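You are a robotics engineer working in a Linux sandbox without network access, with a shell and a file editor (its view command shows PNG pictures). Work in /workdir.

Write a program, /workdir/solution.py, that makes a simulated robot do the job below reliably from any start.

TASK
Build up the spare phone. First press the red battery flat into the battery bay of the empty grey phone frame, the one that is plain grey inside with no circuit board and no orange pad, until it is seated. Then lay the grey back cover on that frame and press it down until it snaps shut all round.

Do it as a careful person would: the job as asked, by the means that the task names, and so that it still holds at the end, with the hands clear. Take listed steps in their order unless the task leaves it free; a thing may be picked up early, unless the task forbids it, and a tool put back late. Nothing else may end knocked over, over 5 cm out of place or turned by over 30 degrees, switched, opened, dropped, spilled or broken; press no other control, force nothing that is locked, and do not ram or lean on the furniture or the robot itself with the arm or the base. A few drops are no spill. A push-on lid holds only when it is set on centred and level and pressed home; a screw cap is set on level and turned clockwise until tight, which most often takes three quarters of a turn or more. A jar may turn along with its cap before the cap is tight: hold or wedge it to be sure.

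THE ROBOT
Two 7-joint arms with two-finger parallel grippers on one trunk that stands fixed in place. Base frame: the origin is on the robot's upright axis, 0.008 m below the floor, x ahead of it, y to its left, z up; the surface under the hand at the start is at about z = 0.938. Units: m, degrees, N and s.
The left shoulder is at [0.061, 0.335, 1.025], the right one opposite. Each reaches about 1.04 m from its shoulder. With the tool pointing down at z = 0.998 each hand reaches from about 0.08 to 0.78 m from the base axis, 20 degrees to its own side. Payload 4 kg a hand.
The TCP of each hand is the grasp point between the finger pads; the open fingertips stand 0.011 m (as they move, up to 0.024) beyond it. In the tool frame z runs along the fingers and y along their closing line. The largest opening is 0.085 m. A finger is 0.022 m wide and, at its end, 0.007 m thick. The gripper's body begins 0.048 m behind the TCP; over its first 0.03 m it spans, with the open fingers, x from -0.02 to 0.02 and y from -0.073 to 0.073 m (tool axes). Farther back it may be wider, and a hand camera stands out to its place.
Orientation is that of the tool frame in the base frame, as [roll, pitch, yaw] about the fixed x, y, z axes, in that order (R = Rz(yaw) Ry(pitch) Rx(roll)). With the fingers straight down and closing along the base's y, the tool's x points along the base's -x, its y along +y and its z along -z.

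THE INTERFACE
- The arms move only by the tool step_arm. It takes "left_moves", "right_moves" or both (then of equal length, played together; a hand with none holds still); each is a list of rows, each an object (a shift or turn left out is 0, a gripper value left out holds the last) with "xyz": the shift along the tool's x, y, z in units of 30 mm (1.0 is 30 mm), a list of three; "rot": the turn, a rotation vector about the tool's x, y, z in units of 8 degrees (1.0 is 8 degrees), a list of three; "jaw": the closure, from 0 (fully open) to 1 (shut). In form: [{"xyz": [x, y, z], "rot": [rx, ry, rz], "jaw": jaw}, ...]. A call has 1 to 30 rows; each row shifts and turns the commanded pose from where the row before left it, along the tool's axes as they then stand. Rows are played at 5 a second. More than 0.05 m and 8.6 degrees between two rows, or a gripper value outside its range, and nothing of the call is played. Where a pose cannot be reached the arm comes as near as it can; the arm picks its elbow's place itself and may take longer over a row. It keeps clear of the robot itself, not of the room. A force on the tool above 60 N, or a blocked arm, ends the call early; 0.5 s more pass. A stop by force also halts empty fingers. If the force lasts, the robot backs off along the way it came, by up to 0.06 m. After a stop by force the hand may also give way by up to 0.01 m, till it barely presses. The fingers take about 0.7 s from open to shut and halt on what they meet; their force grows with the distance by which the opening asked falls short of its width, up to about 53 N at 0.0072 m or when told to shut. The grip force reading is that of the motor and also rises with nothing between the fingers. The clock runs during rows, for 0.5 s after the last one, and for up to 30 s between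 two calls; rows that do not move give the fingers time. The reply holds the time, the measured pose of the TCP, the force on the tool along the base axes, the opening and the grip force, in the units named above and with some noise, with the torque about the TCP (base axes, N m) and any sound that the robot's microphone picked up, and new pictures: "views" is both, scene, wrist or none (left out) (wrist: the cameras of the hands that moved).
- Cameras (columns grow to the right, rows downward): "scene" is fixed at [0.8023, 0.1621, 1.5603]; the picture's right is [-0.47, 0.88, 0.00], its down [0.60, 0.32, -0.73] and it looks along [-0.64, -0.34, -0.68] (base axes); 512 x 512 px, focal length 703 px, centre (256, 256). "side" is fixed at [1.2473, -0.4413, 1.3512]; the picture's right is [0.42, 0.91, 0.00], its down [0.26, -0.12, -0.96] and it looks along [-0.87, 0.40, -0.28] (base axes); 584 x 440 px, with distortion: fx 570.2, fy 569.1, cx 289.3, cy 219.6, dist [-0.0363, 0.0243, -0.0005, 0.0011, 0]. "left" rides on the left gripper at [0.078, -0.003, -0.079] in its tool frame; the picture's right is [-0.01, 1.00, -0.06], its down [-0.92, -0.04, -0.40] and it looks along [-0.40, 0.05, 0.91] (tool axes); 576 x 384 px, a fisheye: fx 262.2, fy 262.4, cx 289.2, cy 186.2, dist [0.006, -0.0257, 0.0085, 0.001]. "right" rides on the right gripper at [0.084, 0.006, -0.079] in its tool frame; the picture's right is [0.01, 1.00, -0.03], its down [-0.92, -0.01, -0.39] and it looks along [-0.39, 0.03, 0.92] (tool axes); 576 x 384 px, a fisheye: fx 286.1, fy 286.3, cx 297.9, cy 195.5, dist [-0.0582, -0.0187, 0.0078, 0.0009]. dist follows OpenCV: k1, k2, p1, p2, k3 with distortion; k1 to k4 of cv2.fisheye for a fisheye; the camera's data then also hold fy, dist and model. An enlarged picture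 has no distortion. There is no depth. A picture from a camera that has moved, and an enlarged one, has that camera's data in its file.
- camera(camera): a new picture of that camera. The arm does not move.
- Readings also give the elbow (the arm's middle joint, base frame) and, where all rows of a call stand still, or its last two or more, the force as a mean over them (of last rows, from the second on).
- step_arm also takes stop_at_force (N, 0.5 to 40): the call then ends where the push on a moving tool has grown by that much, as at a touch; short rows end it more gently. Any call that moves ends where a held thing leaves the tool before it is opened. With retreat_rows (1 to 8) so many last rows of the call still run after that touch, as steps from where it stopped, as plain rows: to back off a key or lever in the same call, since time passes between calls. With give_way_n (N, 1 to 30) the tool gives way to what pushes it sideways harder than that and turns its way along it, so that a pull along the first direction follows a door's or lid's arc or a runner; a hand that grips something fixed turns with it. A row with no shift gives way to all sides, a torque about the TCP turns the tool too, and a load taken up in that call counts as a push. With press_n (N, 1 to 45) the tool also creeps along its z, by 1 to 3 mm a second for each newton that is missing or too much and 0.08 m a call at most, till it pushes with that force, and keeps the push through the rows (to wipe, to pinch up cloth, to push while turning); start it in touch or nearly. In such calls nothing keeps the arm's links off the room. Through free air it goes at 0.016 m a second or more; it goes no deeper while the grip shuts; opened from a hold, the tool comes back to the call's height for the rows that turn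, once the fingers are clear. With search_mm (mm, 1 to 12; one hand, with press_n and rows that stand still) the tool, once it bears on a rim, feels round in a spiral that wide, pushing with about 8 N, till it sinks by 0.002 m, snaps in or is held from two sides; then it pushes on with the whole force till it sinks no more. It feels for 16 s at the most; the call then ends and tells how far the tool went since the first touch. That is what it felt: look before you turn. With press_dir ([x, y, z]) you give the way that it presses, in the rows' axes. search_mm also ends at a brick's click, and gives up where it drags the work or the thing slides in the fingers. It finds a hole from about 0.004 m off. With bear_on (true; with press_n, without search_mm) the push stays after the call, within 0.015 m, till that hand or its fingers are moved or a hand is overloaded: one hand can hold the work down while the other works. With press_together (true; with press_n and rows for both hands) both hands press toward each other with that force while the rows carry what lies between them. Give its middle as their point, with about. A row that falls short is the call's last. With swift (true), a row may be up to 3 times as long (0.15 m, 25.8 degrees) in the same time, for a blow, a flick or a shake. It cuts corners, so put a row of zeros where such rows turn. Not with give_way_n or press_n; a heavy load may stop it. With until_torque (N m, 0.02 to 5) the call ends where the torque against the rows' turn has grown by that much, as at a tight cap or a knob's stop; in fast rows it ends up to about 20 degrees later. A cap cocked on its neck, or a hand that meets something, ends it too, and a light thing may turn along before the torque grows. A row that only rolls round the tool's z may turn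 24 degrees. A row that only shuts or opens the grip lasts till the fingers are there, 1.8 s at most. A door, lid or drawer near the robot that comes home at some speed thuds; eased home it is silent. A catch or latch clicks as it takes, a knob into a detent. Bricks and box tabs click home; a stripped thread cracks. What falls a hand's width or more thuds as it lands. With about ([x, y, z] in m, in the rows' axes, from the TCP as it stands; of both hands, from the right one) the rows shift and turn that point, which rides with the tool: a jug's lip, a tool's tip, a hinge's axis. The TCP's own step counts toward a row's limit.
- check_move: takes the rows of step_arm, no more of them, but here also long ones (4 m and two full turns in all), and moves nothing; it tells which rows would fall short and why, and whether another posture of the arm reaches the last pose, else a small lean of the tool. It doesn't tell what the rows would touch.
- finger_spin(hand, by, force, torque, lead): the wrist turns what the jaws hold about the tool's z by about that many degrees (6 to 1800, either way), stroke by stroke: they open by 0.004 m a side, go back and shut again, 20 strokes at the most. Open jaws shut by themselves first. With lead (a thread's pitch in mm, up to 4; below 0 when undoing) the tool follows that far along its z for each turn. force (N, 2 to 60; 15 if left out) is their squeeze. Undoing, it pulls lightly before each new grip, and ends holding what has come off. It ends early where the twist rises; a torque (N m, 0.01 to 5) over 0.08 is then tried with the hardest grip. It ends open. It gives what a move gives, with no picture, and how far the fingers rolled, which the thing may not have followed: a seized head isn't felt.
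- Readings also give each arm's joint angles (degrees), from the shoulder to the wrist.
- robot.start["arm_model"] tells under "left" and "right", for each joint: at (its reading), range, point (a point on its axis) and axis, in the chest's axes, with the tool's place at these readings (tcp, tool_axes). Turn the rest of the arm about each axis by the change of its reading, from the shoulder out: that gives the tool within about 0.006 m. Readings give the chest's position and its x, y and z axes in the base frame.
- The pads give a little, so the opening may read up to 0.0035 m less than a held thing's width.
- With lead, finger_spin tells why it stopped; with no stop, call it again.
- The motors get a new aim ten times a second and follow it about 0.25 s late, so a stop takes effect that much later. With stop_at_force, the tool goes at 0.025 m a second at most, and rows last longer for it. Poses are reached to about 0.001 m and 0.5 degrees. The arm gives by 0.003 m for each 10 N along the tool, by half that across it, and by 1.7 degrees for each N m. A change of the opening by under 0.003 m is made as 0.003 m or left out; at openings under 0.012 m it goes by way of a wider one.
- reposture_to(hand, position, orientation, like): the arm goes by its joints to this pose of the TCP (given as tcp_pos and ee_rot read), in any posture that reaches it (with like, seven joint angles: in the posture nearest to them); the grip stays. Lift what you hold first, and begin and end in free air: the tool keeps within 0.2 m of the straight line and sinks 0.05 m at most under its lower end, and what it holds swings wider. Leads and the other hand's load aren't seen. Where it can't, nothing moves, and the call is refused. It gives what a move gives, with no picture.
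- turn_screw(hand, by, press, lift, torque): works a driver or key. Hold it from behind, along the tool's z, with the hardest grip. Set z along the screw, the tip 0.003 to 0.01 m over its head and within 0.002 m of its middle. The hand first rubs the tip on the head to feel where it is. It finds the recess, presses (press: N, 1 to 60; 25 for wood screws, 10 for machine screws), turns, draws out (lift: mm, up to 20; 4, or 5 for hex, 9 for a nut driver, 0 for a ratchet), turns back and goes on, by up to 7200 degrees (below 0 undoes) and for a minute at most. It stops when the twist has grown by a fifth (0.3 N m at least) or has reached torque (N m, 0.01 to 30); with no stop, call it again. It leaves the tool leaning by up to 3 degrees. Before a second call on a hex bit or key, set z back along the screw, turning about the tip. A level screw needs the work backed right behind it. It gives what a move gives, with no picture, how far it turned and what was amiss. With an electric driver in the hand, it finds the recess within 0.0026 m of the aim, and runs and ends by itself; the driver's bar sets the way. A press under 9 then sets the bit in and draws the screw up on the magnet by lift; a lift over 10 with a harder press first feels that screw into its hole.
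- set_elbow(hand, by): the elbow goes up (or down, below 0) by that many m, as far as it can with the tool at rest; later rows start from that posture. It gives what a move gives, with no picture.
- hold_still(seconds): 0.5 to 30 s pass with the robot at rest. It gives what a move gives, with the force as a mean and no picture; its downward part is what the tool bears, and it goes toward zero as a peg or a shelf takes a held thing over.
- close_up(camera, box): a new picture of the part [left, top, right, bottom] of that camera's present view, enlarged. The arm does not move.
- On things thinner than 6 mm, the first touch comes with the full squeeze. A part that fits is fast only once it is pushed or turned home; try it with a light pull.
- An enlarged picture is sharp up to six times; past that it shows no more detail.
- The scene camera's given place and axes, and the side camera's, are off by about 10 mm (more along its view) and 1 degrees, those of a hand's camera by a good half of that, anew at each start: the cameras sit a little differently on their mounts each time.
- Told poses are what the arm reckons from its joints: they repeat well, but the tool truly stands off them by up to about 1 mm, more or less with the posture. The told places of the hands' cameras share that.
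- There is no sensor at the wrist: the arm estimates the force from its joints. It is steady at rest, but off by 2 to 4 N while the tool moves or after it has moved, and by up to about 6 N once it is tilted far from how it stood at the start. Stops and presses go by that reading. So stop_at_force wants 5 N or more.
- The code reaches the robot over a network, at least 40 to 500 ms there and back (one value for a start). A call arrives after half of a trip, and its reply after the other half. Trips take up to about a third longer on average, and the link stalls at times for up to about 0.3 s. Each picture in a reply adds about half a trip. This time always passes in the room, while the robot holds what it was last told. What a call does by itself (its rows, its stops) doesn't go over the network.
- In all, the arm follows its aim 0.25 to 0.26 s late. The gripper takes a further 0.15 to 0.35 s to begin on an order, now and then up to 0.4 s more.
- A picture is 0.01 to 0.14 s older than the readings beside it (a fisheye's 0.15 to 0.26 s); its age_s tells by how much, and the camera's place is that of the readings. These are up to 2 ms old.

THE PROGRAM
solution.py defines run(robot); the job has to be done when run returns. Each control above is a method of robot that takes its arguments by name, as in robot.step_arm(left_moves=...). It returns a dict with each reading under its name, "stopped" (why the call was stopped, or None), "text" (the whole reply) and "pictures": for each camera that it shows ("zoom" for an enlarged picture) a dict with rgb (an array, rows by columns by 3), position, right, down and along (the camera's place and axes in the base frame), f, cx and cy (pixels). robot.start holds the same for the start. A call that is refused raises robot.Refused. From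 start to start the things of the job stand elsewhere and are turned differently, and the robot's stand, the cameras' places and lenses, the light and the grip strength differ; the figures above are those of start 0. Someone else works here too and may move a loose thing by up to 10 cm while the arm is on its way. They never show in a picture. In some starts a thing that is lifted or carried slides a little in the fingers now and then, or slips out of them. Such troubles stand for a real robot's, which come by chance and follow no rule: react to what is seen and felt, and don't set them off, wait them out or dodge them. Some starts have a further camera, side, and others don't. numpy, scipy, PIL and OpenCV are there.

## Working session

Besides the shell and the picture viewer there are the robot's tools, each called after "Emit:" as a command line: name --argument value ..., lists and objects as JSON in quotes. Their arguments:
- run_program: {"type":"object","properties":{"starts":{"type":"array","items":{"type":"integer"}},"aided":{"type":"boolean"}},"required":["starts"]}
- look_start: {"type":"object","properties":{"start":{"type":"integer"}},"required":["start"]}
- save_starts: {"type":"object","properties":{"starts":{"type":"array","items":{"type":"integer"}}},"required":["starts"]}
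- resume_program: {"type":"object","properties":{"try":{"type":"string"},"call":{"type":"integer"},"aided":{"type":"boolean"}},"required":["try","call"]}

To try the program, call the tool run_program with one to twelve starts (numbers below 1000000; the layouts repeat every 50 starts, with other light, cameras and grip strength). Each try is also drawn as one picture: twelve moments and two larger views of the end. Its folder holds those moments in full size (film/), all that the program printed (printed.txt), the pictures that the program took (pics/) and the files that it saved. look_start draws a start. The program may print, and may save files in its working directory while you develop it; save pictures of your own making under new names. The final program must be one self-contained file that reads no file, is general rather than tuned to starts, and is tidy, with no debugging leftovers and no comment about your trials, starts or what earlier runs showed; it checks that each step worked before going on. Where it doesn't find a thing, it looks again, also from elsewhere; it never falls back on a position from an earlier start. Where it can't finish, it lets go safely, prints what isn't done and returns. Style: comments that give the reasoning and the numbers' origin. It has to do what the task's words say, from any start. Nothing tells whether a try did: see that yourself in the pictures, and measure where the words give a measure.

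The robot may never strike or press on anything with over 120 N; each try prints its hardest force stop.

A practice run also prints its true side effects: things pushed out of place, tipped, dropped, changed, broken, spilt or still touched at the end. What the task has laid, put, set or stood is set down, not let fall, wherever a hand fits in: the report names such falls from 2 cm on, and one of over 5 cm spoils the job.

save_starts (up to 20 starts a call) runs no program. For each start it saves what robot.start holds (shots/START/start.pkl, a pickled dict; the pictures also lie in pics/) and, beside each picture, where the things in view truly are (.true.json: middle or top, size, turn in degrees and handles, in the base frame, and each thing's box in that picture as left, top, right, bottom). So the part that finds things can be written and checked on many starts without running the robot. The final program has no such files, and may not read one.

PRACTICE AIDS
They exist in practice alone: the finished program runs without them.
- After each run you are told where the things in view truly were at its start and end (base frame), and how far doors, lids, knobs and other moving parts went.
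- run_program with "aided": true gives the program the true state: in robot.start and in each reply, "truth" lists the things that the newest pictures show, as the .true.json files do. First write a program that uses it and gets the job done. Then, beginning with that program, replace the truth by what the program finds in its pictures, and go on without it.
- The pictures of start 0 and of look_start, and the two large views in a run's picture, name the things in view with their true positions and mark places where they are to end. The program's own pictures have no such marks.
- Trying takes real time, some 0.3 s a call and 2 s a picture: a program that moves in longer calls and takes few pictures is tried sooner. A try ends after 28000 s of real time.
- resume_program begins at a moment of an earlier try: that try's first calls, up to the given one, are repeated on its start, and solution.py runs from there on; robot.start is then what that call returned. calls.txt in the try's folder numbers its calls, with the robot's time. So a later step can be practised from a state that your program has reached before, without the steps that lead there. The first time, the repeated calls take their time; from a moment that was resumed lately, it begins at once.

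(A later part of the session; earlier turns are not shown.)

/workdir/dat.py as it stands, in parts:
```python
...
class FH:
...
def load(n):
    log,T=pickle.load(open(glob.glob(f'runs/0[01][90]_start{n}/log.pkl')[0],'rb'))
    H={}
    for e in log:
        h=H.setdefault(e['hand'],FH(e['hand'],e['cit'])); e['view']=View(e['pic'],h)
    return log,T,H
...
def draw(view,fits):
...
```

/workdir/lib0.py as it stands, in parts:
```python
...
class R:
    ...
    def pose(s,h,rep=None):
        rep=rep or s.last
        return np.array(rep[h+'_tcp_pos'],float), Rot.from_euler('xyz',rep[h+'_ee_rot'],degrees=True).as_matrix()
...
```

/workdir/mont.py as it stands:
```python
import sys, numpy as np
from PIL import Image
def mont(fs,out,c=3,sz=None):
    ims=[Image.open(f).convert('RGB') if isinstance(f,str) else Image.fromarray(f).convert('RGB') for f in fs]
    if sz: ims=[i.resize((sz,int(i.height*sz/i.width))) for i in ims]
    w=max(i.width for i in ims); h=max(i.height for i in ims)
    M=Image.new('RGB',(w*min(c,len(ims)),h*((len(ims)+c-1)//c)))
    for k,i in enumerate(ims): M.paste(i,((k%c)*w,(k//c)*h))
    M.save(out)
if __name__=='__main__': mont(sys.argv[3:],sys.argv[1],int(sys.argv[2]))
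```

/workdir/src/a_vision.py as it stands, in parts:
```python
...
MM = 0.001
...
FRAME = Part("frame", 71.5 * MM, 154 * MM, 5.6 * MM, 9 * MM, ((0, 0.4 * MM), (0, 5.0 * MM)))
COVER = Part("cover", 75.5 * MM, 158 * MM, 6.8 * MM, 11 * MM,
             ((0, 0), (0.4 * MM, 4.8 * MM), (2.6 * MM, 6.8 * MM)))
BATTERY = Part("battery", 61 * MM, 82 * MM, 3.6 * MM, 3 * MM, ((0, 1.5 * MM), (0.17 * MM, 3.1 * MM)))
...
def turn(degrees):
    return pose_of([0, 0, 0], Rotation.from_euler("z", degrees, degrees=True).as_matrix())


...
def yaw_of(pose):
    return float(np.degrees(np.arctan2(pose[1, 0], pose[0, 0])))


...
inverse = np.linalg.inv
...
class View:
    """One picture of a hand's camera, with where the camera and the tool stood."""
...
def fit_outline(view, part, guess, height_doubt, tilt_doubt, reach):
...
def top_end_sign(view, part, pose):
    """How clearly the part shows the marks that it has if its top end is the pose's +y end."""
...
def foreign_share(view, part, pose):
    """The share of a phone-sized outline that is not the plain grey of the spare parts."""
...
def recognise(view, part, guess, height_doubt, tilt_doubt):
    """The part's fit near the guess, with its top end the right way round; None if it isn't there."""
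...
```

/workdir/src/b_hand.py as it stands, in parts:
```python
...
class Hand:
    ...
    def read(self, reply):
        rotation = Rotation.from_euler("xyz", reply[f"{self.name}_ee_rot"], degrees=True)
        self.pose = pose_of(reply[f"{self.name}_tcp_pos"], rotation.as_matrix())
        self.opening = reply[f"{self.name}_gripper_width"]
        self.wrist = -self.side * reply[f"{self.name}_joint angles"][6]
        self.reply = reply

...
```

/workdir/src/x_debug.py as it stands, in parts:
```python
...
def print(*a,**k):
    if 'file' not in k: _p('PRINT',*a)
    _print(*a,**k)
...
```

Emit:
run_program --starts '[0,1,2,4]'

```text
start 0: the program ran to its end; ended at 1123 s after 671 calls; force stops 0; side effects: none; picture: runs/012_start0/film.png
truly, at the start (base frame, m): spare phone frame middle [0.42, -0.027, 0.941], turned -96.0 degrees; grey back cover middle [0.446, -0.195, 0.941], turned -175.0 degrees; red phone battery middle [0.425, 0.13, 0.94], turned 87.0 degrees; scrap shield can middle [0.603, 0.082, 0.946], turned 106.0 degrees; scrap shield can middle [0.598, 0.063, 0.946], turned -134.0 degrees; steel scrap dish middle [0.606, 0.071, 0.947], turned 106.0 degrees; battery bracket middle [0.603, -0.119, 0.945], turned to 0.0 degrees (shut 0.0, open 95.0); scrap shield can middle [0.617, 0.069, 0.946], turned -14.0 degrees; black phone under repair middle [0.625, -0.123, 0.941], turned 139.0 degrees; corroded green board middle [0.62, 0.233, 0.939], turned -174.0 degrees; green phone battery middle [0.638, -0.108, 0.942], turned 139.0 degrees; cleaner start button middle [0.705, 0.197, 1.011], slid to -0.0 (shut 0.0, open 0.003); phone power key middle [0.57, -0.377, 0.941], slid to -0.0 (shut 0.0, open 0.001); black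 back cover middle [0.609, -0.361, 0.942], turned 173.0 degrees; hot plate dial middle [0.706, 0.025, 0.996], turned to 0.0 degrees (shut 0.0, open 90.0); customer phone middle [0.609, -0.361, 0.941], turned 173.0 degrees
truly, at the end (base frame, m): spare phone frame middle [0.419, -0.029, 0.941], turned -96.0 degrees; alcohol dispenser dish middle [0.61, -0.499, 1.023], slid to -0.0 (shut 0.0, open 0.005); alcohol dispenser middle [0.61, -0.499, 0.977], turned 94.0 degrees; phone power key middle [0.57, -0.377, 0.941], slid to -0.0 (shut 0.0, open 0.001); black back cover middle [0.609, -0.361, 0.942], turned 173.0 degrees; customer phone middle [0.609, -0.361, 0.941], turned 173.0 degrees; grey back cover middle [0.454, -0.194, 0.941], turned -176.0 degrees; blue opening pick middle [0.746, -0.451, 0.948], turned 106.0 degrees; corroded green board middle [0.62, 0.233, 0.939], turned -174.0 degrees; phone middle frame middle [0.732, -0.356, 0.95], turned 179.0 degrees; coin vibration motor middle [0.711, -0.287, 0.952], turned 179.0 degrees; soldering iron lead middle [0.689, 0.67, 0.942]; small steel strip middle [0.728, -0.288, 0.952], turned 179.0 degrees; cleaner start button middle [0.705, 0.197, 1.011], slid to -0.0 (shut 0.0, open 0.003); small green antenna board middle [0.747, -0.288, 0.952], turned 179.0 degrees; curing lamp button middle [0.815, 0.352, 1.007], slid to -0.0 (shut 0.0, open 0.003)
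truly, parts that move: battery bracket turns from 0 (shut) to 95 (open) degrees: 0 at the start, 0 to 0 on the way, 0 at the end; cleaner start button slides from 0 (shut) to 3 (open) mm: -0 at the start, -0 to -0 on the way, -0 at the end; phone power key slides from 0 (shut) to 1 (open) mm: -0 at the start, -0 to -0 on the way, -0 at the end; hot plate dial turns from 0 (shut) to 90 (open) degrees: 0 at the start, 0 to 0 on the way, 0 at the end; alcohol dispenser dish slides from 0 (shut) to 5 (open) mm: -0 at the start, -0 to -0 on the way, -0 at the end; curing lamp button slides from 0 (shut) to 3 (open) mm: -0 at the start, -0 to -0 on the way, -0 at the end; bracket screw turns from 0 (shut) to 720 (open) degrees: 0 at the start, 0 to 0 on the way, 0 at the end
The battery is pressed home.
Looking again: the cover does not sit properly in the fingers.
Looking again: the cover does not sit properly in the fingers.
Looking again: the cover does not sit properly in the fingers.
Looking again: the cover does not sit properly in the fingers.
Looking again: the cover does not sit properly in the fingers.
Looking again: the cover does not sit properly in the fingers.
Looking again: the cover does not sit properly in the fingers.
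Looking again: the cover does not sit properly in the fingers.
Not done: the cover is not pressed home.

start 1: the program ran to its end; ended at 393 s after 273 calls; force stops 0; side effects: none; picture: runs/012_start1/film.png
truly, at the start (base frame, m): spare phone frame middle [0.445, 0.022, 0.926], turned 81.0 degrees; red phone battery middle [0.489, 0.141, 0.925], turned 107.0 degrees; grey back cover middle [0.514, -0.159, 0.927], turned -169.0 degrees; scrap shield can middle [0.633, 0.108, 0.932], turned -169.0 degrees; scrap shield can middle [0.647, 0.121, 0.932], turned 71.0 degrees; steel scrap dish middle [0.644, 0.111, 0.933], turned 71.0 degrees; scrap shield can middle [0.651, 0.102, 0.932], turned -49.0 degrees; corroded green board middle [0.668, 0.294, 0.925], turned 179.0 degrees; cleaner start button middle [0.759, 0.244, 0.997], slid to -0.0 (shut 0.0, open 0.003); battery bracket middle [0.693, -0.111, 0.93], turned to 0.0 degrees (shut 0.0, open 95.0); green phone battery middle [0.686, -0.075, 0.927], turned -137.0 degrees; hot plate dial middle [0.772, 0.072, 0.981], turned to 0.0 degrees (shut 0.0, open 90.0); black phone under repair middle [0.7, -0.089, 0.927], turned -137.0 degrees
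truly, at the end (base frame, m): spare phone frame middle [0.448, 0.022, 0.926], turned 81.0 degrees; alcohol dispenser dish middle [0.722, -0.487, 1.009], slid to -0.0 (shut 0.0, open 0.005); alcohol dispenser middle [0.722, -0.487, 0.962], turned 91.0 degrees; corroded green board middle [0.668, 0.294, 0.925], turned 179.0 degrees; black back cover middle [0.699, -0.331, 0.927], turned 173.0 degrees; customer phone middle [0.699, -0.331, 0.926], turned 173.0 degrees
truly, parts that move: cleaner start button slides from 0 (shut) to 3 (open) mm: -0 at the start, -0 to -0 on the way, -0 at the end; battery bracket turns from 0 (shut) to 95 (open) degrees: 0 at the start, 0 to 0 on the way, 0 at the end; hot plate dial turns from 0 (shut) to 90 (open) degrees: 0 at the start, 0 to 0 on the way, 0 at the end; phone power key slides from 0 (shut) to 1 (open) mm: -0 at the start, -0 to -0 on the way, -0 at the end; alcohol dispenser dish slides from 0 (shut) to 5 (open) mm: -0 at the start, -0 to -0 on the way, -0 at the end
The battery is pressed home.
Looking again: the cover is no longer where it was.
Looking again: the cover is no longer where it was.
Looking again: the cover is no longer where it was.
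Looking again: the cover is no longer where it was.
Looking again: the cover is no longer where it was.
Looking again: the cover is no longer where it was.
Looking again: the cover is no longer where it was.
Looking again: the cover is no longer where it was.
Not done: the cover is not pressed home.

start 2: the program ran to its end; ended at 495 s after 323 calls; force stops 0; side effects: none; picture: runs/012_start2/film.png
truly, at the start (base frame, m): spare phone frame middle [0.488, -0.079, 0.93], turned 113.0 degrees; red phone battery middle [0.532, 0.081, 0.929], turned 85.0 degrees; grey back cover middle [0.527, -0.242, 0.931], turned -165.0 degrees; scrap shield can middle [0.681, 0.0, 0.936], turned -151.0 degrees; scrap shield can middle [0.691, 0.017, 0.936], turned 89.0 degrees; steel scrap dish middle [0.691, 0.006, 0.937], turned 89.0 degrees; scrap shield can middle [0.7, 0.0, 0.936], turned -31.0 degrees; corroded green board middle [0.709, 0.198, 0.929], turned 162.0 degrees; battery bracket middle [0.683, -0.187, 0.934], turned to 0.0 degrees (shut 0.0, open 95.0); cleaner start button middle [0.794, 0.151, 1.001], slid to -0.0 (shut 0.0, open 0.003); black phone under repair middle [0.705, -0.18, 0.931], turned 168.0 degrees; green phone battery middle [0.709, -0.161, 0.931], turned 168.0 degrees; phone power key middle [0.648, -0.408, 0.931], slid to -0.0 (shut 0.0, open 0.001); hot plate dial middle [0.793, -0.022, 0.985], turned to 0.0 degrees (shut 0.0, open 90.0); black back cover middle [0.689, -0.396, 0.931], turned 168.0 degrees; customer phone middle [0.689, -0.396, 0.93], turned 168.0 degrees
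truly, at the end (base frame, m): spare phone frame middle [0.488, -0.079, 0.93], turned 113.0 degrees; alcohol dispenser dish middle [0.695, -0.567, 1.013], slid to -0.0 (shut 0.0, open 0.005); alcohol dispenser middle [0.695, -0.567, 0.967], turned 107.0 degrees; black back cover middle [0.689, -0.396, 0.931], turned 168.0 degrees; customer phone middle [0.689, -0.396, 0.93], turned 168.0 degrees; grey back cover middle [0.503, -0.113, 0.934], turned 114.0 degrees
truly, parts that move: battery bracket turns from 0 (shut) to 95 (open) degrees: 0 at the start, 0 to 0 on the way, 0 at the end; cleaner start button slides from 0 (shut) to 3 (open) mm: -0 at the start, -0 to -0 on the way, -0 at the end; phone power key slides from 0 (shut) to 1 (open) mm: -0 at the start, -0 to -0 on the way, -0 at the end; hot plate dial turns from 0 (shut) to 90 (open) degrees: 0 at the start, 0 to 0 on the way, 0 at the end; bracket screw turns from 0 (shut) to 720 (open) degrees: 0 at the start, 0 to 0 on the way, 0 at the end; cleaner lid turns from 0 (shut) to 100 (open) degrees: -0 at the start, -0 to -0 on the way, -0 at the end; alcohol dispenser dish slides from 0 (shut) to 5 (open) mm: -0 at the start, -0 to -0 on the way, -0 at the end
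Looking again: the left hand did not get there (stopped in row 5 (left hand): the held thing left the tool; the commanded pose is now the measured one).
Looking again: the left hand did not get there (stopped in row 3 (left hand): the held thing left the tool; the commanded pose is now the measured one).
The battery is pressed home.
Looking again: the right hand did not get there (stopped in row 5 (right hand): the held thing left the tool; the commanded pose is now the measured one).
Looking again: the cover is no longer where it was.
Looking again: the cover is no longer where it was.
Looking again: the cover is no longer where it was.
Looking again: the cover is no longer where it was.
Looking again: the cover is no longer where it was.
Looking again: the cover is no longer where it was.
Looking again: the cover is no longer where it was.
Not done: the cover is not pressed home.

start 4: the program ran to its end; ended at 324 s after 178 calls; force stops 0; side effects: none; picture: runs/012_start4/film.png
truly, at the start (base frame, m): spare phone frame middle [0.404, -0.061, 0.924], turned 167.0 degrees; red phone battery middle [0.483, 0.094, 0.923], turned 80.0 degrees; grey back cover middle [0.488, -0.242, 0.925], turned -166.0 degrees; scrap shield can middle [0.634, 0.099, 0.929], turned -127.0 degrees; scrap shield can middle [0.636, 0.118, 0.929], turned 113.0 degrees; steel scrap dish middle [0.64, 0.108, 0.931], turned 113.0 degrees; scrap shield can middle [0.651, 0.106, 0.929], turned -7.0 degrees; corroded green board middle [0.668, 0.203, 0.922], turned 172.0 degrees; cleaner start button middle [0.747, 0.168, 0.994], slid to -0.0 (shut 0.0, open 0.003); battery bracket middle [0.654, -0.181, 0.928], turned to 0.0 degrees (shut 0.0, open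 95.0); green phone battery middle [0.652, -0.144, 0.925], turned -144.0 degrees; black phone under repair middle [0.664, -0.161, 0.925], turned -144.0 degrees
truly, at the end (base frame, m): spare phone frame middle [0.465, -0.03, 0.924], turned 168.0 degrees; alcohol dispenser dish middle [0.612, -0.539, 1.007], slid to -0.0 (shut 0.0, open 0.005); alcohol dispenser middle [0.612, -0.539, 0.96], turned 113.0 degrees; black back cover middle [0.656, -0.391, 0.925], turned -172.0 degrees; customer phone middle [0.656, -0.391, 0.924], turned -172.0 degrees; grey back cover middle [0.488, -0.242, 0.925], turned -166.0 degrees; soldering iron lead middle [0.719, 0.64, 0.925]; phone middle frame middle [0.788, -0.384, 0.933], turned -179.0 degrees; blue opening pick middle [0.804, -0.479, 0.931], turned 108.0 degrees; corroded green board middle [0.668, 0.203, 0.922], turned 172.0 degrees; battery bracket middle [0.654, -0.181, 0.928], turned to 0.0 degrees (shut 0.0, open 95.0)
truly, parts that move: cleaner start button slides from 0 (shut) to 3 (open) mm: -0 at the start, -0 to -0 on the way, -0 at the end; battery bracket turns from 0 (shut) to 95 (open) degrees: 0 at the start, 0 to 0 on the way, 0 at the end; hot plate dial turns from 0 (shut) to 90 (open) degrees: 0 at the start, 0 to 0 on the way, 0 at the end; alcohol dispenser dish slides from 0 (shut) to 5 (open) mm: -0 at the start, -0 to -0 on the way, -0 at the end
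Looking again: the frame is no longer where it was.
Looking again: the frame is no longer where it was.
Looking again: the frame is no longer where it was.
Looking again: the frame is no longer where it was.
Looking again: the left hand did not get there (stopped in row 6 (left hand): the held thing left the tool; the commanded pose is now the measured one).
Looking again: the left hand did not get there (stopped in row 11 (left hand): the held thing left the tool; the commanded pose is now the measured one).
Looking again: the left hand did not get there (out of reach).
Looking again: the fingers did not get down beside the battery.
Not done: the battery is not pressed home.
Not done: the cover is not pressed home.
```

```bash
cd /workdir; sed -n '/battery is pressed/,$p' runs/012_start0/dbg.txt | head -50 | cut -c1-200; echo; sed -n '/battery is pressed/,$p' runs/012_start1/dbg.txt | head -24 | cut -c1-200; cat dat.py
```

```text
 102.8 PRINT The battery is pressed home.
 102.8 choose  ([450.67 -197.95 940.25 y-175.27 t0.58] [419.79 -27.42 936.88 y-96.26 t0.07]) -> (right 90)
 102.8 choose  ([450.67 -197.95 940.25 y-175.27 t0.58] [419.79 -27.42 936.88 y-96.26 t0.07]) -> (right 90)
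 109.0 > calibrate  right frame
 113.7 sight  right frame [419.79 -27.42 936.88 y-96.26 t0.07] -> Fit(1.00 [423.69 -31.50 940.82 y-96.48 t0.27])
 117.5 sight  right frame [423.69 -31.50 940.82 y-96.48 t0.27] -> Fit(1.00 [417.60 -32.14 940.74 y-96.51 t0.33])
 121.1 sight  right frame [417.60 -32.14 940.74 y-96.51 t0.33] -> Fit(0.92 [417.13 -26.49 941.71 y-96.83 t1.11])
 125.1 sight  right frame [417.13 -26.49 941.71 y-96.83 t1.11] -> Fit(1.00 [421.97 -23.86 940.97 y-96.49 t0.18])
 125.1 free_place  fingertips [421.97 -23.86 940.97 y-96.49 t0.18] 22.00  -> [421.97 48.14 940.97 y-96.49 t0.18]
 134.4 touch right 45.00 -> -2.97
 136.1 mount [ 2.   -4.83  1.3 ] [ 0.08 -0.04  0.08] ([420.14 -28.39 938.00 y-96.60 t0.00] 0.07)
 139.5 sight  right frame [420.14 -28.39 938.00 y-96.60 t0.00] -> Fit(0.86 [421.37 -28.41 937.92 y-96.65 t0.32])
 139.5 > pick  right cover 90 Fit(0.86 [421.37 -28.41 937.92 y-96.65 t0.32])
 143.0 sight  right cover [450.67 -197.95 940.25 y-175.27 t0.58] -> Fit(1.00 [446.07 -195.31 938.53 y-175.23 t0.40])
 143.0 finger_room view cover [446.07 -195.31 938.53 y-175.23 t0.40] [-40 -36 -32 -28 -24 -20 -16 -12  -8  -4   0   4   8  12  16  20  24  28  32  36  39] -> [22 22 22 22 22 22 22 22 22 22 22 22 22 22
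 143.0 finger_room view cover [421.37 -28.41 937.92 y-96.65 t0.32] [-40 -36 -32 -28 -24 -20 -16 -12  -8  -4   0   4   8  12  16  20  24  28  32  36  39] -> [22 22 22 22 22 22 22 22 22 22 22 22 22 22 2
 150.2 touch right 16.00 -> 0.09
 155.0 > lay  right cover
 155.0 > carry  right [410.71 -119.84 938.06 y-96.65 t0.32]
 158.1 check_load change [ 0.22 -0.58 -0.14] [-0.1   2.48  0.01]
 158.1 sight  right frame [421.37 -28.41 937.92 y-96.65 t0.32] -> Fit(1.00 [422.57 -28.30 937.96 y-96.81 t0.07])
 158.1 > carry  right [421.37 -28.41 937.92 y-96.65 t0.32]
 161.0 check_load change [ 0.56  0.02 -0.07] [-0.11  2.73 -0.03]
 167.3 touch right 8.00 -> 7.44
 167.3 lower  right [421.37 -28.41 937.92 y-96.65 t0.32] 8.00 -> 5.68
 169.1 > carry  right [432.02 63.02 937.77 y-96.65 t0.32]
 171.2 check_load change [-0.1  -0.28  0.01] [-1.39 -0.71 -0.11]
 171.2 sight  right frame [421.37 -28.41 937.92 y-96.65 t0.32] -> Fit(1.00 [422.34 -28.45 938.68 y-96.43 t0.09])
 171.2 > carry  right [422.34 -28.45 938.68 y-96.43 t0.09]
 174.3 check_load change [0.37 0.2  0.12] [0.1  2.03 0.05]
 180.8 touch right 8.00 -> 7.94
 180.8 lower  right [422.34 -28.45 938.68 y-96.43 t0.09] 8.00 -> 6.36
 182.5 check_load change [ 0.04 -0.05  0.22] [-1.3   0.57 -0.09]
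 188.8 touch right 8.00 -> 8.14
 188.8 lower  right [422.26 -29.14 938.68 y-96.43 t0.09] 8.00 -> 6.79
 190.5 check_load change [-0.17 -0.14  0.07] [-1.38 -0.62 -0.12]
 197.0 touch right 8.00 -> 7.54
 197.0 lower  right [422.42 -27.75 938.68 y-96.43 t0.09] 8.00 -> 6.22
 198.7 check_load change [0.03 0.04 0.24] [-1.75  0.43 -0.15]
 204.8 touch right 8.00 -> 7.74
 204.8 lower  right [423.03 -28.53 938.68 y-96.43 t0.09] 8.00 -> 6.69
 206.6 check_load change [-0.14  0.03  0.15] [-1.75 -0.36 -0.13]
 213.0 touch right 8.00 -> 7.34
 213.0 lower  right [421.64 -28.37 938.68 y-96.43 t0.09] 8.00 -> 6.44
 214.8 > carry  right [432.65 63.02 938.53 y-96.43 t0.09]
 216.8 check_load change [-0.2   0.02  0.08] [-1.46 -0.82 -0.13]
 216.8 sight  right frame [422.34 -28.45 938.68 y-96.43 t0.09] -> Fit(1.00 [422.21 -28.35 938.62 y-96.48 t0.09])
 216.8 > carry  right [422.21 -28.35 938.62 y-96.48 t0.09]
 219.9    not recognised: log 31
 219.9 PRINT Looking again: the cover does not sit properly in the fingers.

  91.6 PRINT The battery is pressed home.
  91.6 choose  ([509.17 -157.47 919.13 y-169.27 t1.29] [445.92 21.76 923.40 y81.37 t0.13]) -> (right -90)
  91.6 choose  ([509.17 -157.47 919.13 y-169.27 t1.29] [445.92 21.76 923.40 y81.37 t0.13]) -> (right -90)
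  97.5 > calibrate  right frame
 102.5 sight  right frame [445.92 21.76 923.40 y81.37 t0.13] -> Fit(0.99 [442.31 23.36 919.34 y81.30 t0.74])
 107.8 sight  right frame [442.31 23.36 919.34 y81.30 t0.74] -> Fit(1.00 [445.68 26.47 920.60 y81.35 t0.72])
 111.8 sight  right frame [445.68 26.47 920.60 y81.35 t0.72] -> Fit(1.00 [446.62 24.17 919.71 y81.25 t0.52])
 115.7 sight  right frame [446.62 24.17 919.71 y81.25 t0.52] -> Fit(1.00 [447.75 19.41 919.87 y81.38 t0.52])
 115.7 free_place  fingertips [447.75 19.41 919.87 y81.38 t0.52] 22.00  -> [479.75 83.41 919.87 y81.38 t0.52]
 124.5 touch right 45.00 -> 3.23
 126.2 mount [ 0.99  3.13 -1.53] [-0.55 -0.12 -0.26] ([446.20 23.07 923.10 y81.52 t0.00] 0.05)
 129.6 sight  right frame [446.20 23.07 923.10 y81.52 t0.00] -> Fit(0.93 [446.54 23.29 923.40 y81.52 t0.08])
 129.6 > pick  right cover -90 Fit(0.93 [446.54 23.29 923.40 y81.52 t0.08])
 134.1 sight  right cover [509.17 -157.47 919.13 y-169.27 t1.29] -> Fit(1.00 [513.51 -158.79 923.77 y-169.01 t0.31])
 134.1 finger_room view cover [513.51 -158.79 923.77 y-169.01 t0.31] [-40 -36 -32 -28 -24 -20 -16 -12  -8  -4   0   4   8  12  16  20  24  28  32  36  39] -> [22 22 22 22 22 22 22 22 22 22 22 22 22 22
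 134.1 finger_room view cover [446.54 23.29 923.40 y81.52 t0.08] [-40 -36 -32 -28 -24 -20 -16 -12  -8  -4   0   4   8  12  16  20  24  28  32  36  39] -> [22 22 22 22 22 22 22 22 22 22 22 22 22 22 22 
 141.8 touch right 16.00 -> 0.39
 146.6 > lay  right cover
 146.6 > carry  right [460.11 114.33 923.44 y81.52 t0.08]
 151.9 check_load change [-1.03 -0.24  0.14] [ 0.05 -0.07 -0.06]
 151.9 sight  right frame [446.54 23.29 923.40 y81.52 t0.08] -> Fit(0.99 [447.67 22.53 923.07 y81.55 t0.04])
 151.9 > carry  right [446.54 23.29 923.40 y81.52 t0.08]
 155.2 check_load change [0.09 0.03 0.07] [-0.05  0.27  0.03]
 161.5 touch right 8.00 -> 6.54
import glob, pickle, sys, time
exec(open('src/a_vision.py').read())
from mont import mont
np.set_printoptions(precision=2,suppress=True,linewidth=170)
class FH:
    load=None
    def __init__(s,name,cit): s.name=name; s.camera_in_tool=cit; s.mount=np.eye(4); s.opening=0.0852; s.calibrated=False
def load(n):
    log,T=pickle.load(open(glob.glob(f'runs/0[01][90]_start{n}/log.pkl')[0],'rb'))
    H={}
    for e in log:
        h=H.setdefault(e['hand'],FH(e['hand'],e['cit'])); e['view']=View(e['pic'],h)
    return log,T,H
STARTS=[1,2,3,4,6,8,9,10,12,14,16,17]
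NAMES={'spare phone frame':'FRAME','grey back cover':'COVER','red phone battery':'BAT','customer phone':'cust','black phone under repair':'repair','phone middle frame':'middle'}
def who(T,p):
    d={k:np.hypot(*(p[:2,3]-t['centre'][:2])) for k,t in T.items() if k in NAMES}
    k=min(d,key=d.get); return (NAMES[k],T[k]) if d[k]<0.03 else ('-',None)
def draw(view,fits):
    im=np.ascontiguousarray(view.lens['rgb']).copy()
    for part,f in fits:
        pose=f.pose if hasattr(f,'pose') else f
        P=apply(pose,outline(part)[0]+[0,0,part.profile[1][1]]); sh=view.shows(P)
        if hasattr(f,'edges') and len(f.edges.points):
            good=np.abs(misses(f.edges,inverse(view.camera)@pose))*f.edges.weights<0.3e-3
            for uv,g in zip(to_pixels(view.lens,f.edges.rays),good): cv2.circle(im,tuple(int(round(a)) for a in uv),1,(0,255,0) if g else (255,0,255),-1)
            P=P[~sh]; sh=sh[~sh]
        for uv,s in zip(to_pixels(view.lens,apply(inverse(view.camera),P)),sh): cv2.circle(im,tuple(int(round(a)) for a in uv),0 if s else 1,(255,0,0) if s else (0,128,255),-1)
    return im
```

```bash
cd /workdir; cat mont.py; cat > lg.py <<'E'
exec(open('dat.py').read())
from collections import namedtuple
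Load=namedtuple('Load','part in_tool origin')
PARTS={p.name:p for p in (FRAME,COVER,BATTERY)}
def tilt_of(pose): return float(np.degrees(np.arccos(min(abs(pose[2, 2]), 1.0))))
def ps(p): return 'None' if p is None else '[%.2f %.2f %.2f y%.2f t%.2f]'%(*p[:3,3]*1e3,yaw_of(p),tilt_of(p))
def six(d): return np.concatenate([d[:3,3]*1e3,np.degrees(Rotation.from_matrix(d[:3,:3]).as_rotvec())])
def rlog(name):
    L=pickle.load(open(f'runs/{name}/log.pkl','rb'))
    for e in L:
        h=FH(e['hand'],e['cit']); h.mount=e['mount']; h.calibrated=e['cal']; h.opening=e['opening']; h.side=1 if e['hand']=='left' else -1
        h.load=e['load'] and Load(PARTS[e['load'][0]],e['load'][1],None)
        e['view']=View(e['pic'],h); e['P']=PARTS[e['part']]
    return L
def show(e):
    f=recognise(e['view'],e['P'],e['guess'],*e['doubts'])
    if f is None:
        f=fit_outline(e['view'],e['P'],e['guess'],*e['doubts'],2.5*MM)
        print('  unrecognised; plain fit',f.support,ps(f.pose),[top_end_sign(e['view'],e['P'],f.pose@turn(a)) for a in (0,180)],foreign_share(e['view'],e['P'],f.pose))
    return draw(e['view'],[(e['P'],f)])
if __name__=='__main__':
    L=rlog(sys.argv[1])
    if len(sys.argv)==2:
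        for i,e in enumerate(L): print(i,'%.1f'%e['t'],e['hand'],e['part'],e['doubts'],ps(e['guess']),ps(e['pose']))
    else:
        mont([show(L[int(i)]) for i in sys.argv[2:]],'/tmp/m.png')
E
python3 lg.py 012_start0 | sed -n 14,36p
```

```text
import sys, numpy as np
from PIL import Image
def mont(fs,out,c=3,sz=None):
    ims=[Image.open(f).convert('RGB') if isinstance(f,str) else Image.fromarray(f).convert('RGB') for f in fs]
    if sz: ims=[i.resize((sz,int(i.height*sz/i.width))) for i in ims]
    w=max(i.width for i in ims); h=max(i.height for i in ims)
    M=Image.new('RGB',(w*min(c,len(ims)),h*((len(ims)+c-1)//c)))
    for k,i in enumerate(ims): M.paste(i,((k%c)*w,(k//c)*h))
    M.save(out)
if __name__=='__main__': mont(sys.argv[3:],sys.argv[1],int(sys.argv[2]))
13 113.7 right frame (0.01, 2.0) [419.79 -27.42 936.88 y-96.26 t0.07] [423.69 -31.50 940.82 y-96.48 t0.27]
14 117.5 right frame (0.01, 2.0) [423.69 -31.50 940.82 y-96.48 t0.27] [417.60 -32.14 940.74 y-96.51 t0.33]
15 121.1 right frame (0.01, 2.0) [417.60 -32.14 940.74 y-96.51 t0.33] [417.13 -26.49 941.71 y-96.83 t1.11]
16 125.1 right frame (0.01, 2.0) [417.13 -26.49 941.71 y-96.83 t1.11] [421.97 -23.86 940.97 y-96.49 t0.18]
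17 139.5 right frame (0.0005, 0.15) [420.14 -28.39 938.00 y-96.60 t0.00] [421.37 -28.41 937.92 y-96.65 t0.32]
18 143.0 right cover (0.004, 3.0) [450.67 -197.95 938.00 y-175.27 t0.00] [446.07 -195.31 938.53 y-175.23 t0.40]
19 158.1 right cover (0.002, 4.0) [410.52 -119.95 951.99 y-96.86 t0.18] [409.92 -120.11 951.85 y-96.86 t2.33]
20 158.1 right frame (0.0005, 0.15) [421.37 -28.41 938.00 y-96.65 t0.00] [422.57 -28.30 937.96 y-96.81 t0.07]
21 161.0 right cover (0.002, 4.0) [421.68 -28.26 952.17 y-96.55 t0.18] [421.63 -28.82 952.10 y-96.58 t2.55]
22 171.2 right cover (0.002, 4.0) [432.21 62.84 951.86 y-96.50 t0.52] [431.94 62.97 951.87 y-96.60 t2.07]
23 171.2 right frame (0.0005, 0.15) [421.37 -28.41 938.00 y-96.65 t0.00] [422.34 -28.45 938.68 y-96.43 t0.09]
24 174.3 right cover (0.002, 4.0) [422.32 -29.53 951.54 y-96.42 t0.19] [422.48 -29.92 951.65 y-96.36 t1.87]
25 182.5 right cover (0.002, 4.0) [422.48 -28.33 951.71 y-96.42 t0.35] [422.43 -28.37 951.93 y-96.52 t1.36]
26 190.5 right cover (0.002, 4.0) [422.11 -29.94 951.55 y-96.02 t0.29] [421.99 -29.76 951.62 y-96.13 t1.75]
27 198.7 right cover (0.002, 4.0) [422.63 -27.71 951.70 y-96.46 t0.21] [422.67 -27.74 951.94 y-96.62 t1.83]
28 206.6 right cover (0.002, 4.0) [423.02 -28.53 952.07 y-96.41 t0.45] [423.07 -28.40 952.21 y-96.53 t1.59]
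29 216.8 right cover (0.002, 4.0) [432.60 63.90 952.53 y-96.49 t0.46] [432.64 64.10 952.61 y-96.61 t2.13]
30 216.8 right frame (0.0005, 0.15) [422.34 -28.45 938.00 y-96.43 t0.00] [422.21 -28.35 938.62 y-96.48 t0.09]
31 219.9 right cover (0.002, 4.0) [421.55 -29.04 952.25 y-96.22 t0.10] None
32 255.4 left frame (0.002, 0.15) [421.07 -27.87 937.20 y84.00 t0.00] [421.75 -28.83 936.62 y-96.27 t0.11]
33 255.4 right cover (0.004, 3.0) [446.80 -196.26 938.00 y6.00 t0.00] [448.09 -195.19 936.94 y-175.26 t0.68]
34 267.6 right frame (0.0005, 0.15) [421.75 -28.83 938.00 y-96.27 t0.00] [421.84 -28.62 938.12 y-96.66 t0.29]
35 271.2 right cover (0.004, 3.0) [448.09 -195.19 938.00 y-175.26 t0.00] [447.72 -195.16 938.34 y-175.18 t0.41]
```

```bash
cd /workdir; python3 lg.py 012_start0 17 18 19 20 21 31
```

```text
  unrecognised; plain fit 0.9178082191780822 [421.55 -28.85 952.19 y-96.21 t1.15] [9.483582029740015, 1.2614706841607888] 0.11163895486935867
```

View /tmp/m.png

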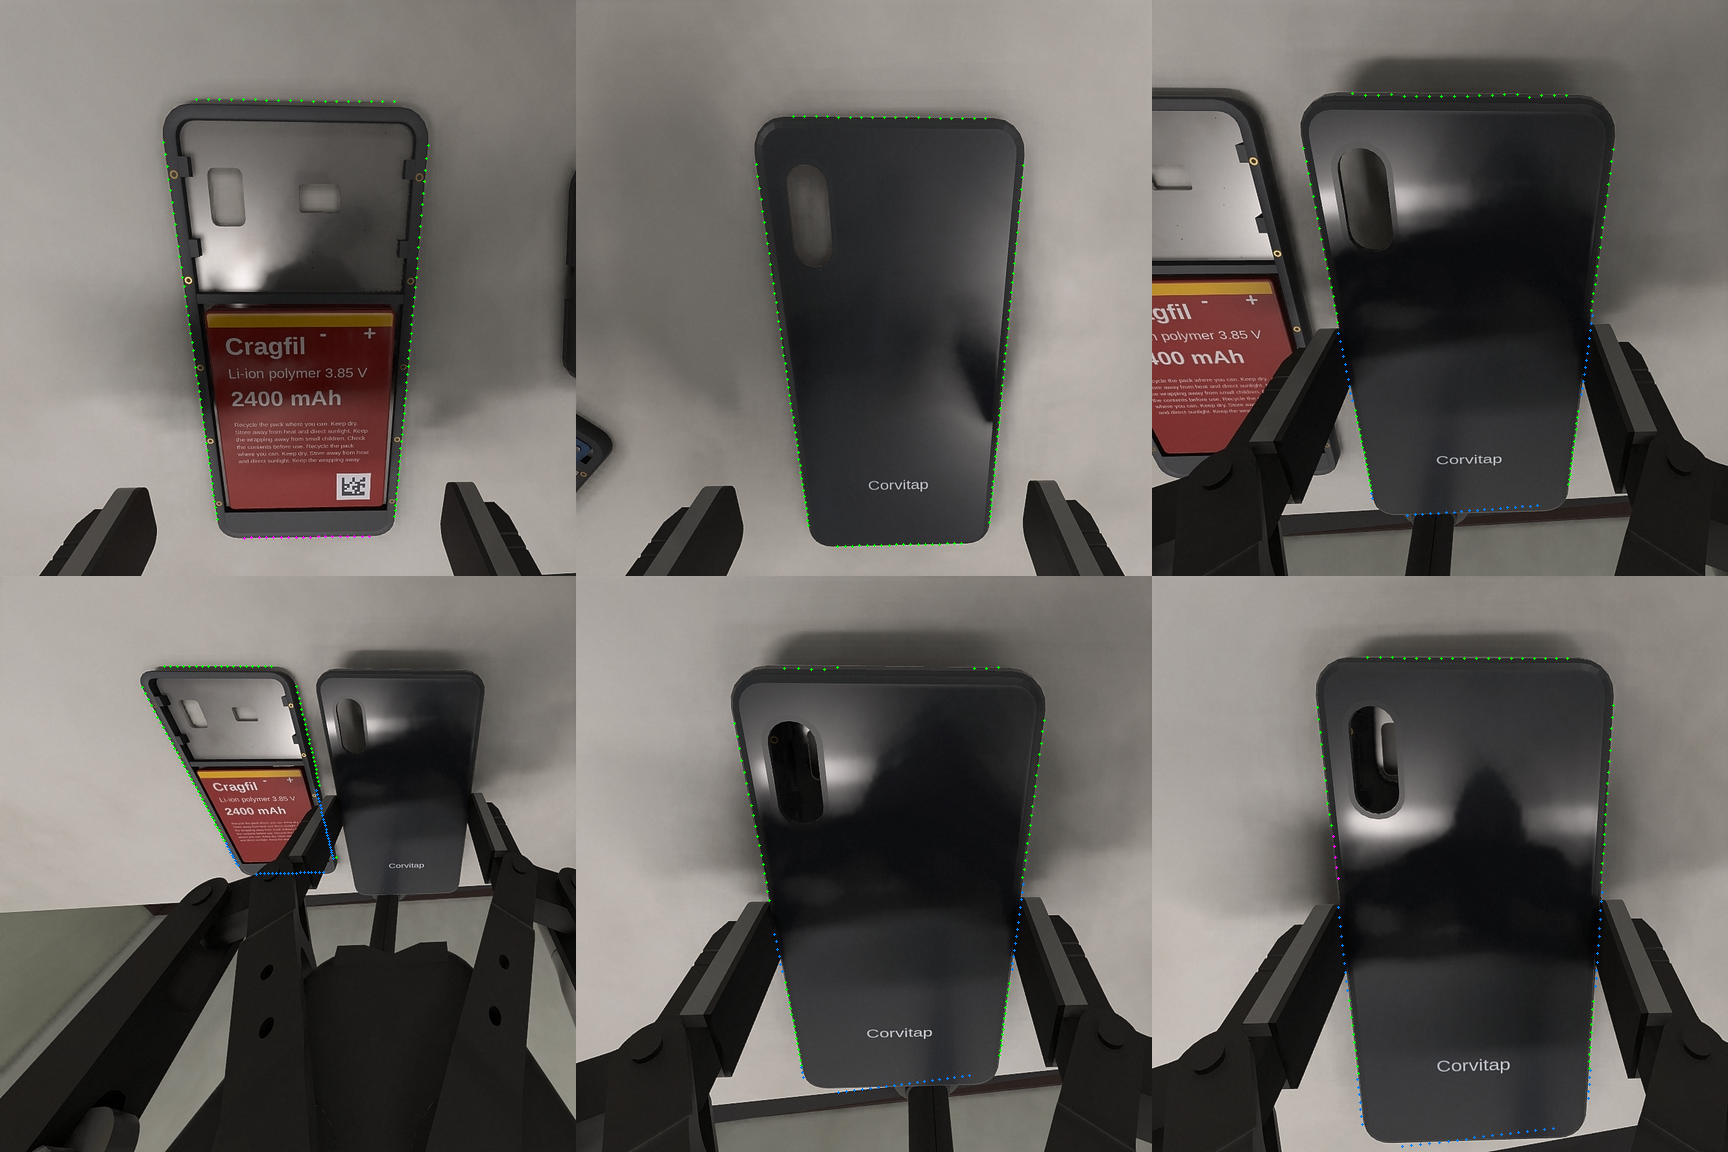

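```bash
cd /workdir; cat > t11.py <<'E'
exec(open('lg.py').read().split("if __name__")[0])
L=rlog('012_start0')
ims=[]
for i,box in ((17,(150,80,270,140)),(17,(205,490,325,550)),(20,(130,70,250,130)),(19,(140,70,260,130))):
    im=L[i]['pic']['rgb'][box[1]:box[3],box[0]:box[2]]
    ims.append(cv2.resize(im,None,fx=6,fy=6,interpolation=cv2.INTER_CUBIC))
    im=show(L[i])[box[1]:box[3],box[0]:box[2]]
    ims.append(cv2.resize(im,None,fx=6,fy=6,interpolation=cv2.INTER_NEAREST))
mont(ims,'/tmp/m.png',2)
for i in range(13,22):
    e=L[i]; print(i,ps(e['view'].tool),e['pic'].get('age_s'),e['pic']['f'], six(inverse(e['view'].told)@e['view'].tool@e['cit']))
E
python3 t11.py
```

```text
13 [452.62 20.91 1042.25 y165.64 t0.14] 0.251 482.6 [ 0. -0.  0. -0. -0.  0.]
14 [359.61 -81.60 1005.91 y80.10 t0.25] 0.233 371.4 [-0.  0. -0. -0. -0.  0.]
15 [397.78 22.54 1035.35 y0.17 t0.69] 0.238 496.9 [-0.  0.  0. -0.  0. -0.]
16 [356.25 27.47 1006.51 y-83.73 t0.31] 0.237 330.1 [ 0. -0.  0. -0. -0. -0.]
17 [390.59 -24.84 984.65 y-6.41 t0.01] 0.239 389.8 [-0. -0. -0. -0. -0.  0.]
18 [447.03 -168.53 984.78 y-85.43 t0.25] 0.245 384.1 [-0.  0. -0. -0.  0.  0.]
19 [410.94 -119.96 967.70 y-6.43 t0.12] 0.25 368.6 [ 0.  0. -0. -0. -0.  0.]
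20 [410.95 -119.94 967.69 y-6.44 t0.12] 0.256 197.7 [-0.  0. -0. -0.  0. -0.]
21 [422.72 -27.42 967.99 y-6.12 t2.57] 0.256 369.0 [ 0. -0. -0. -0. -0.  0.]
```

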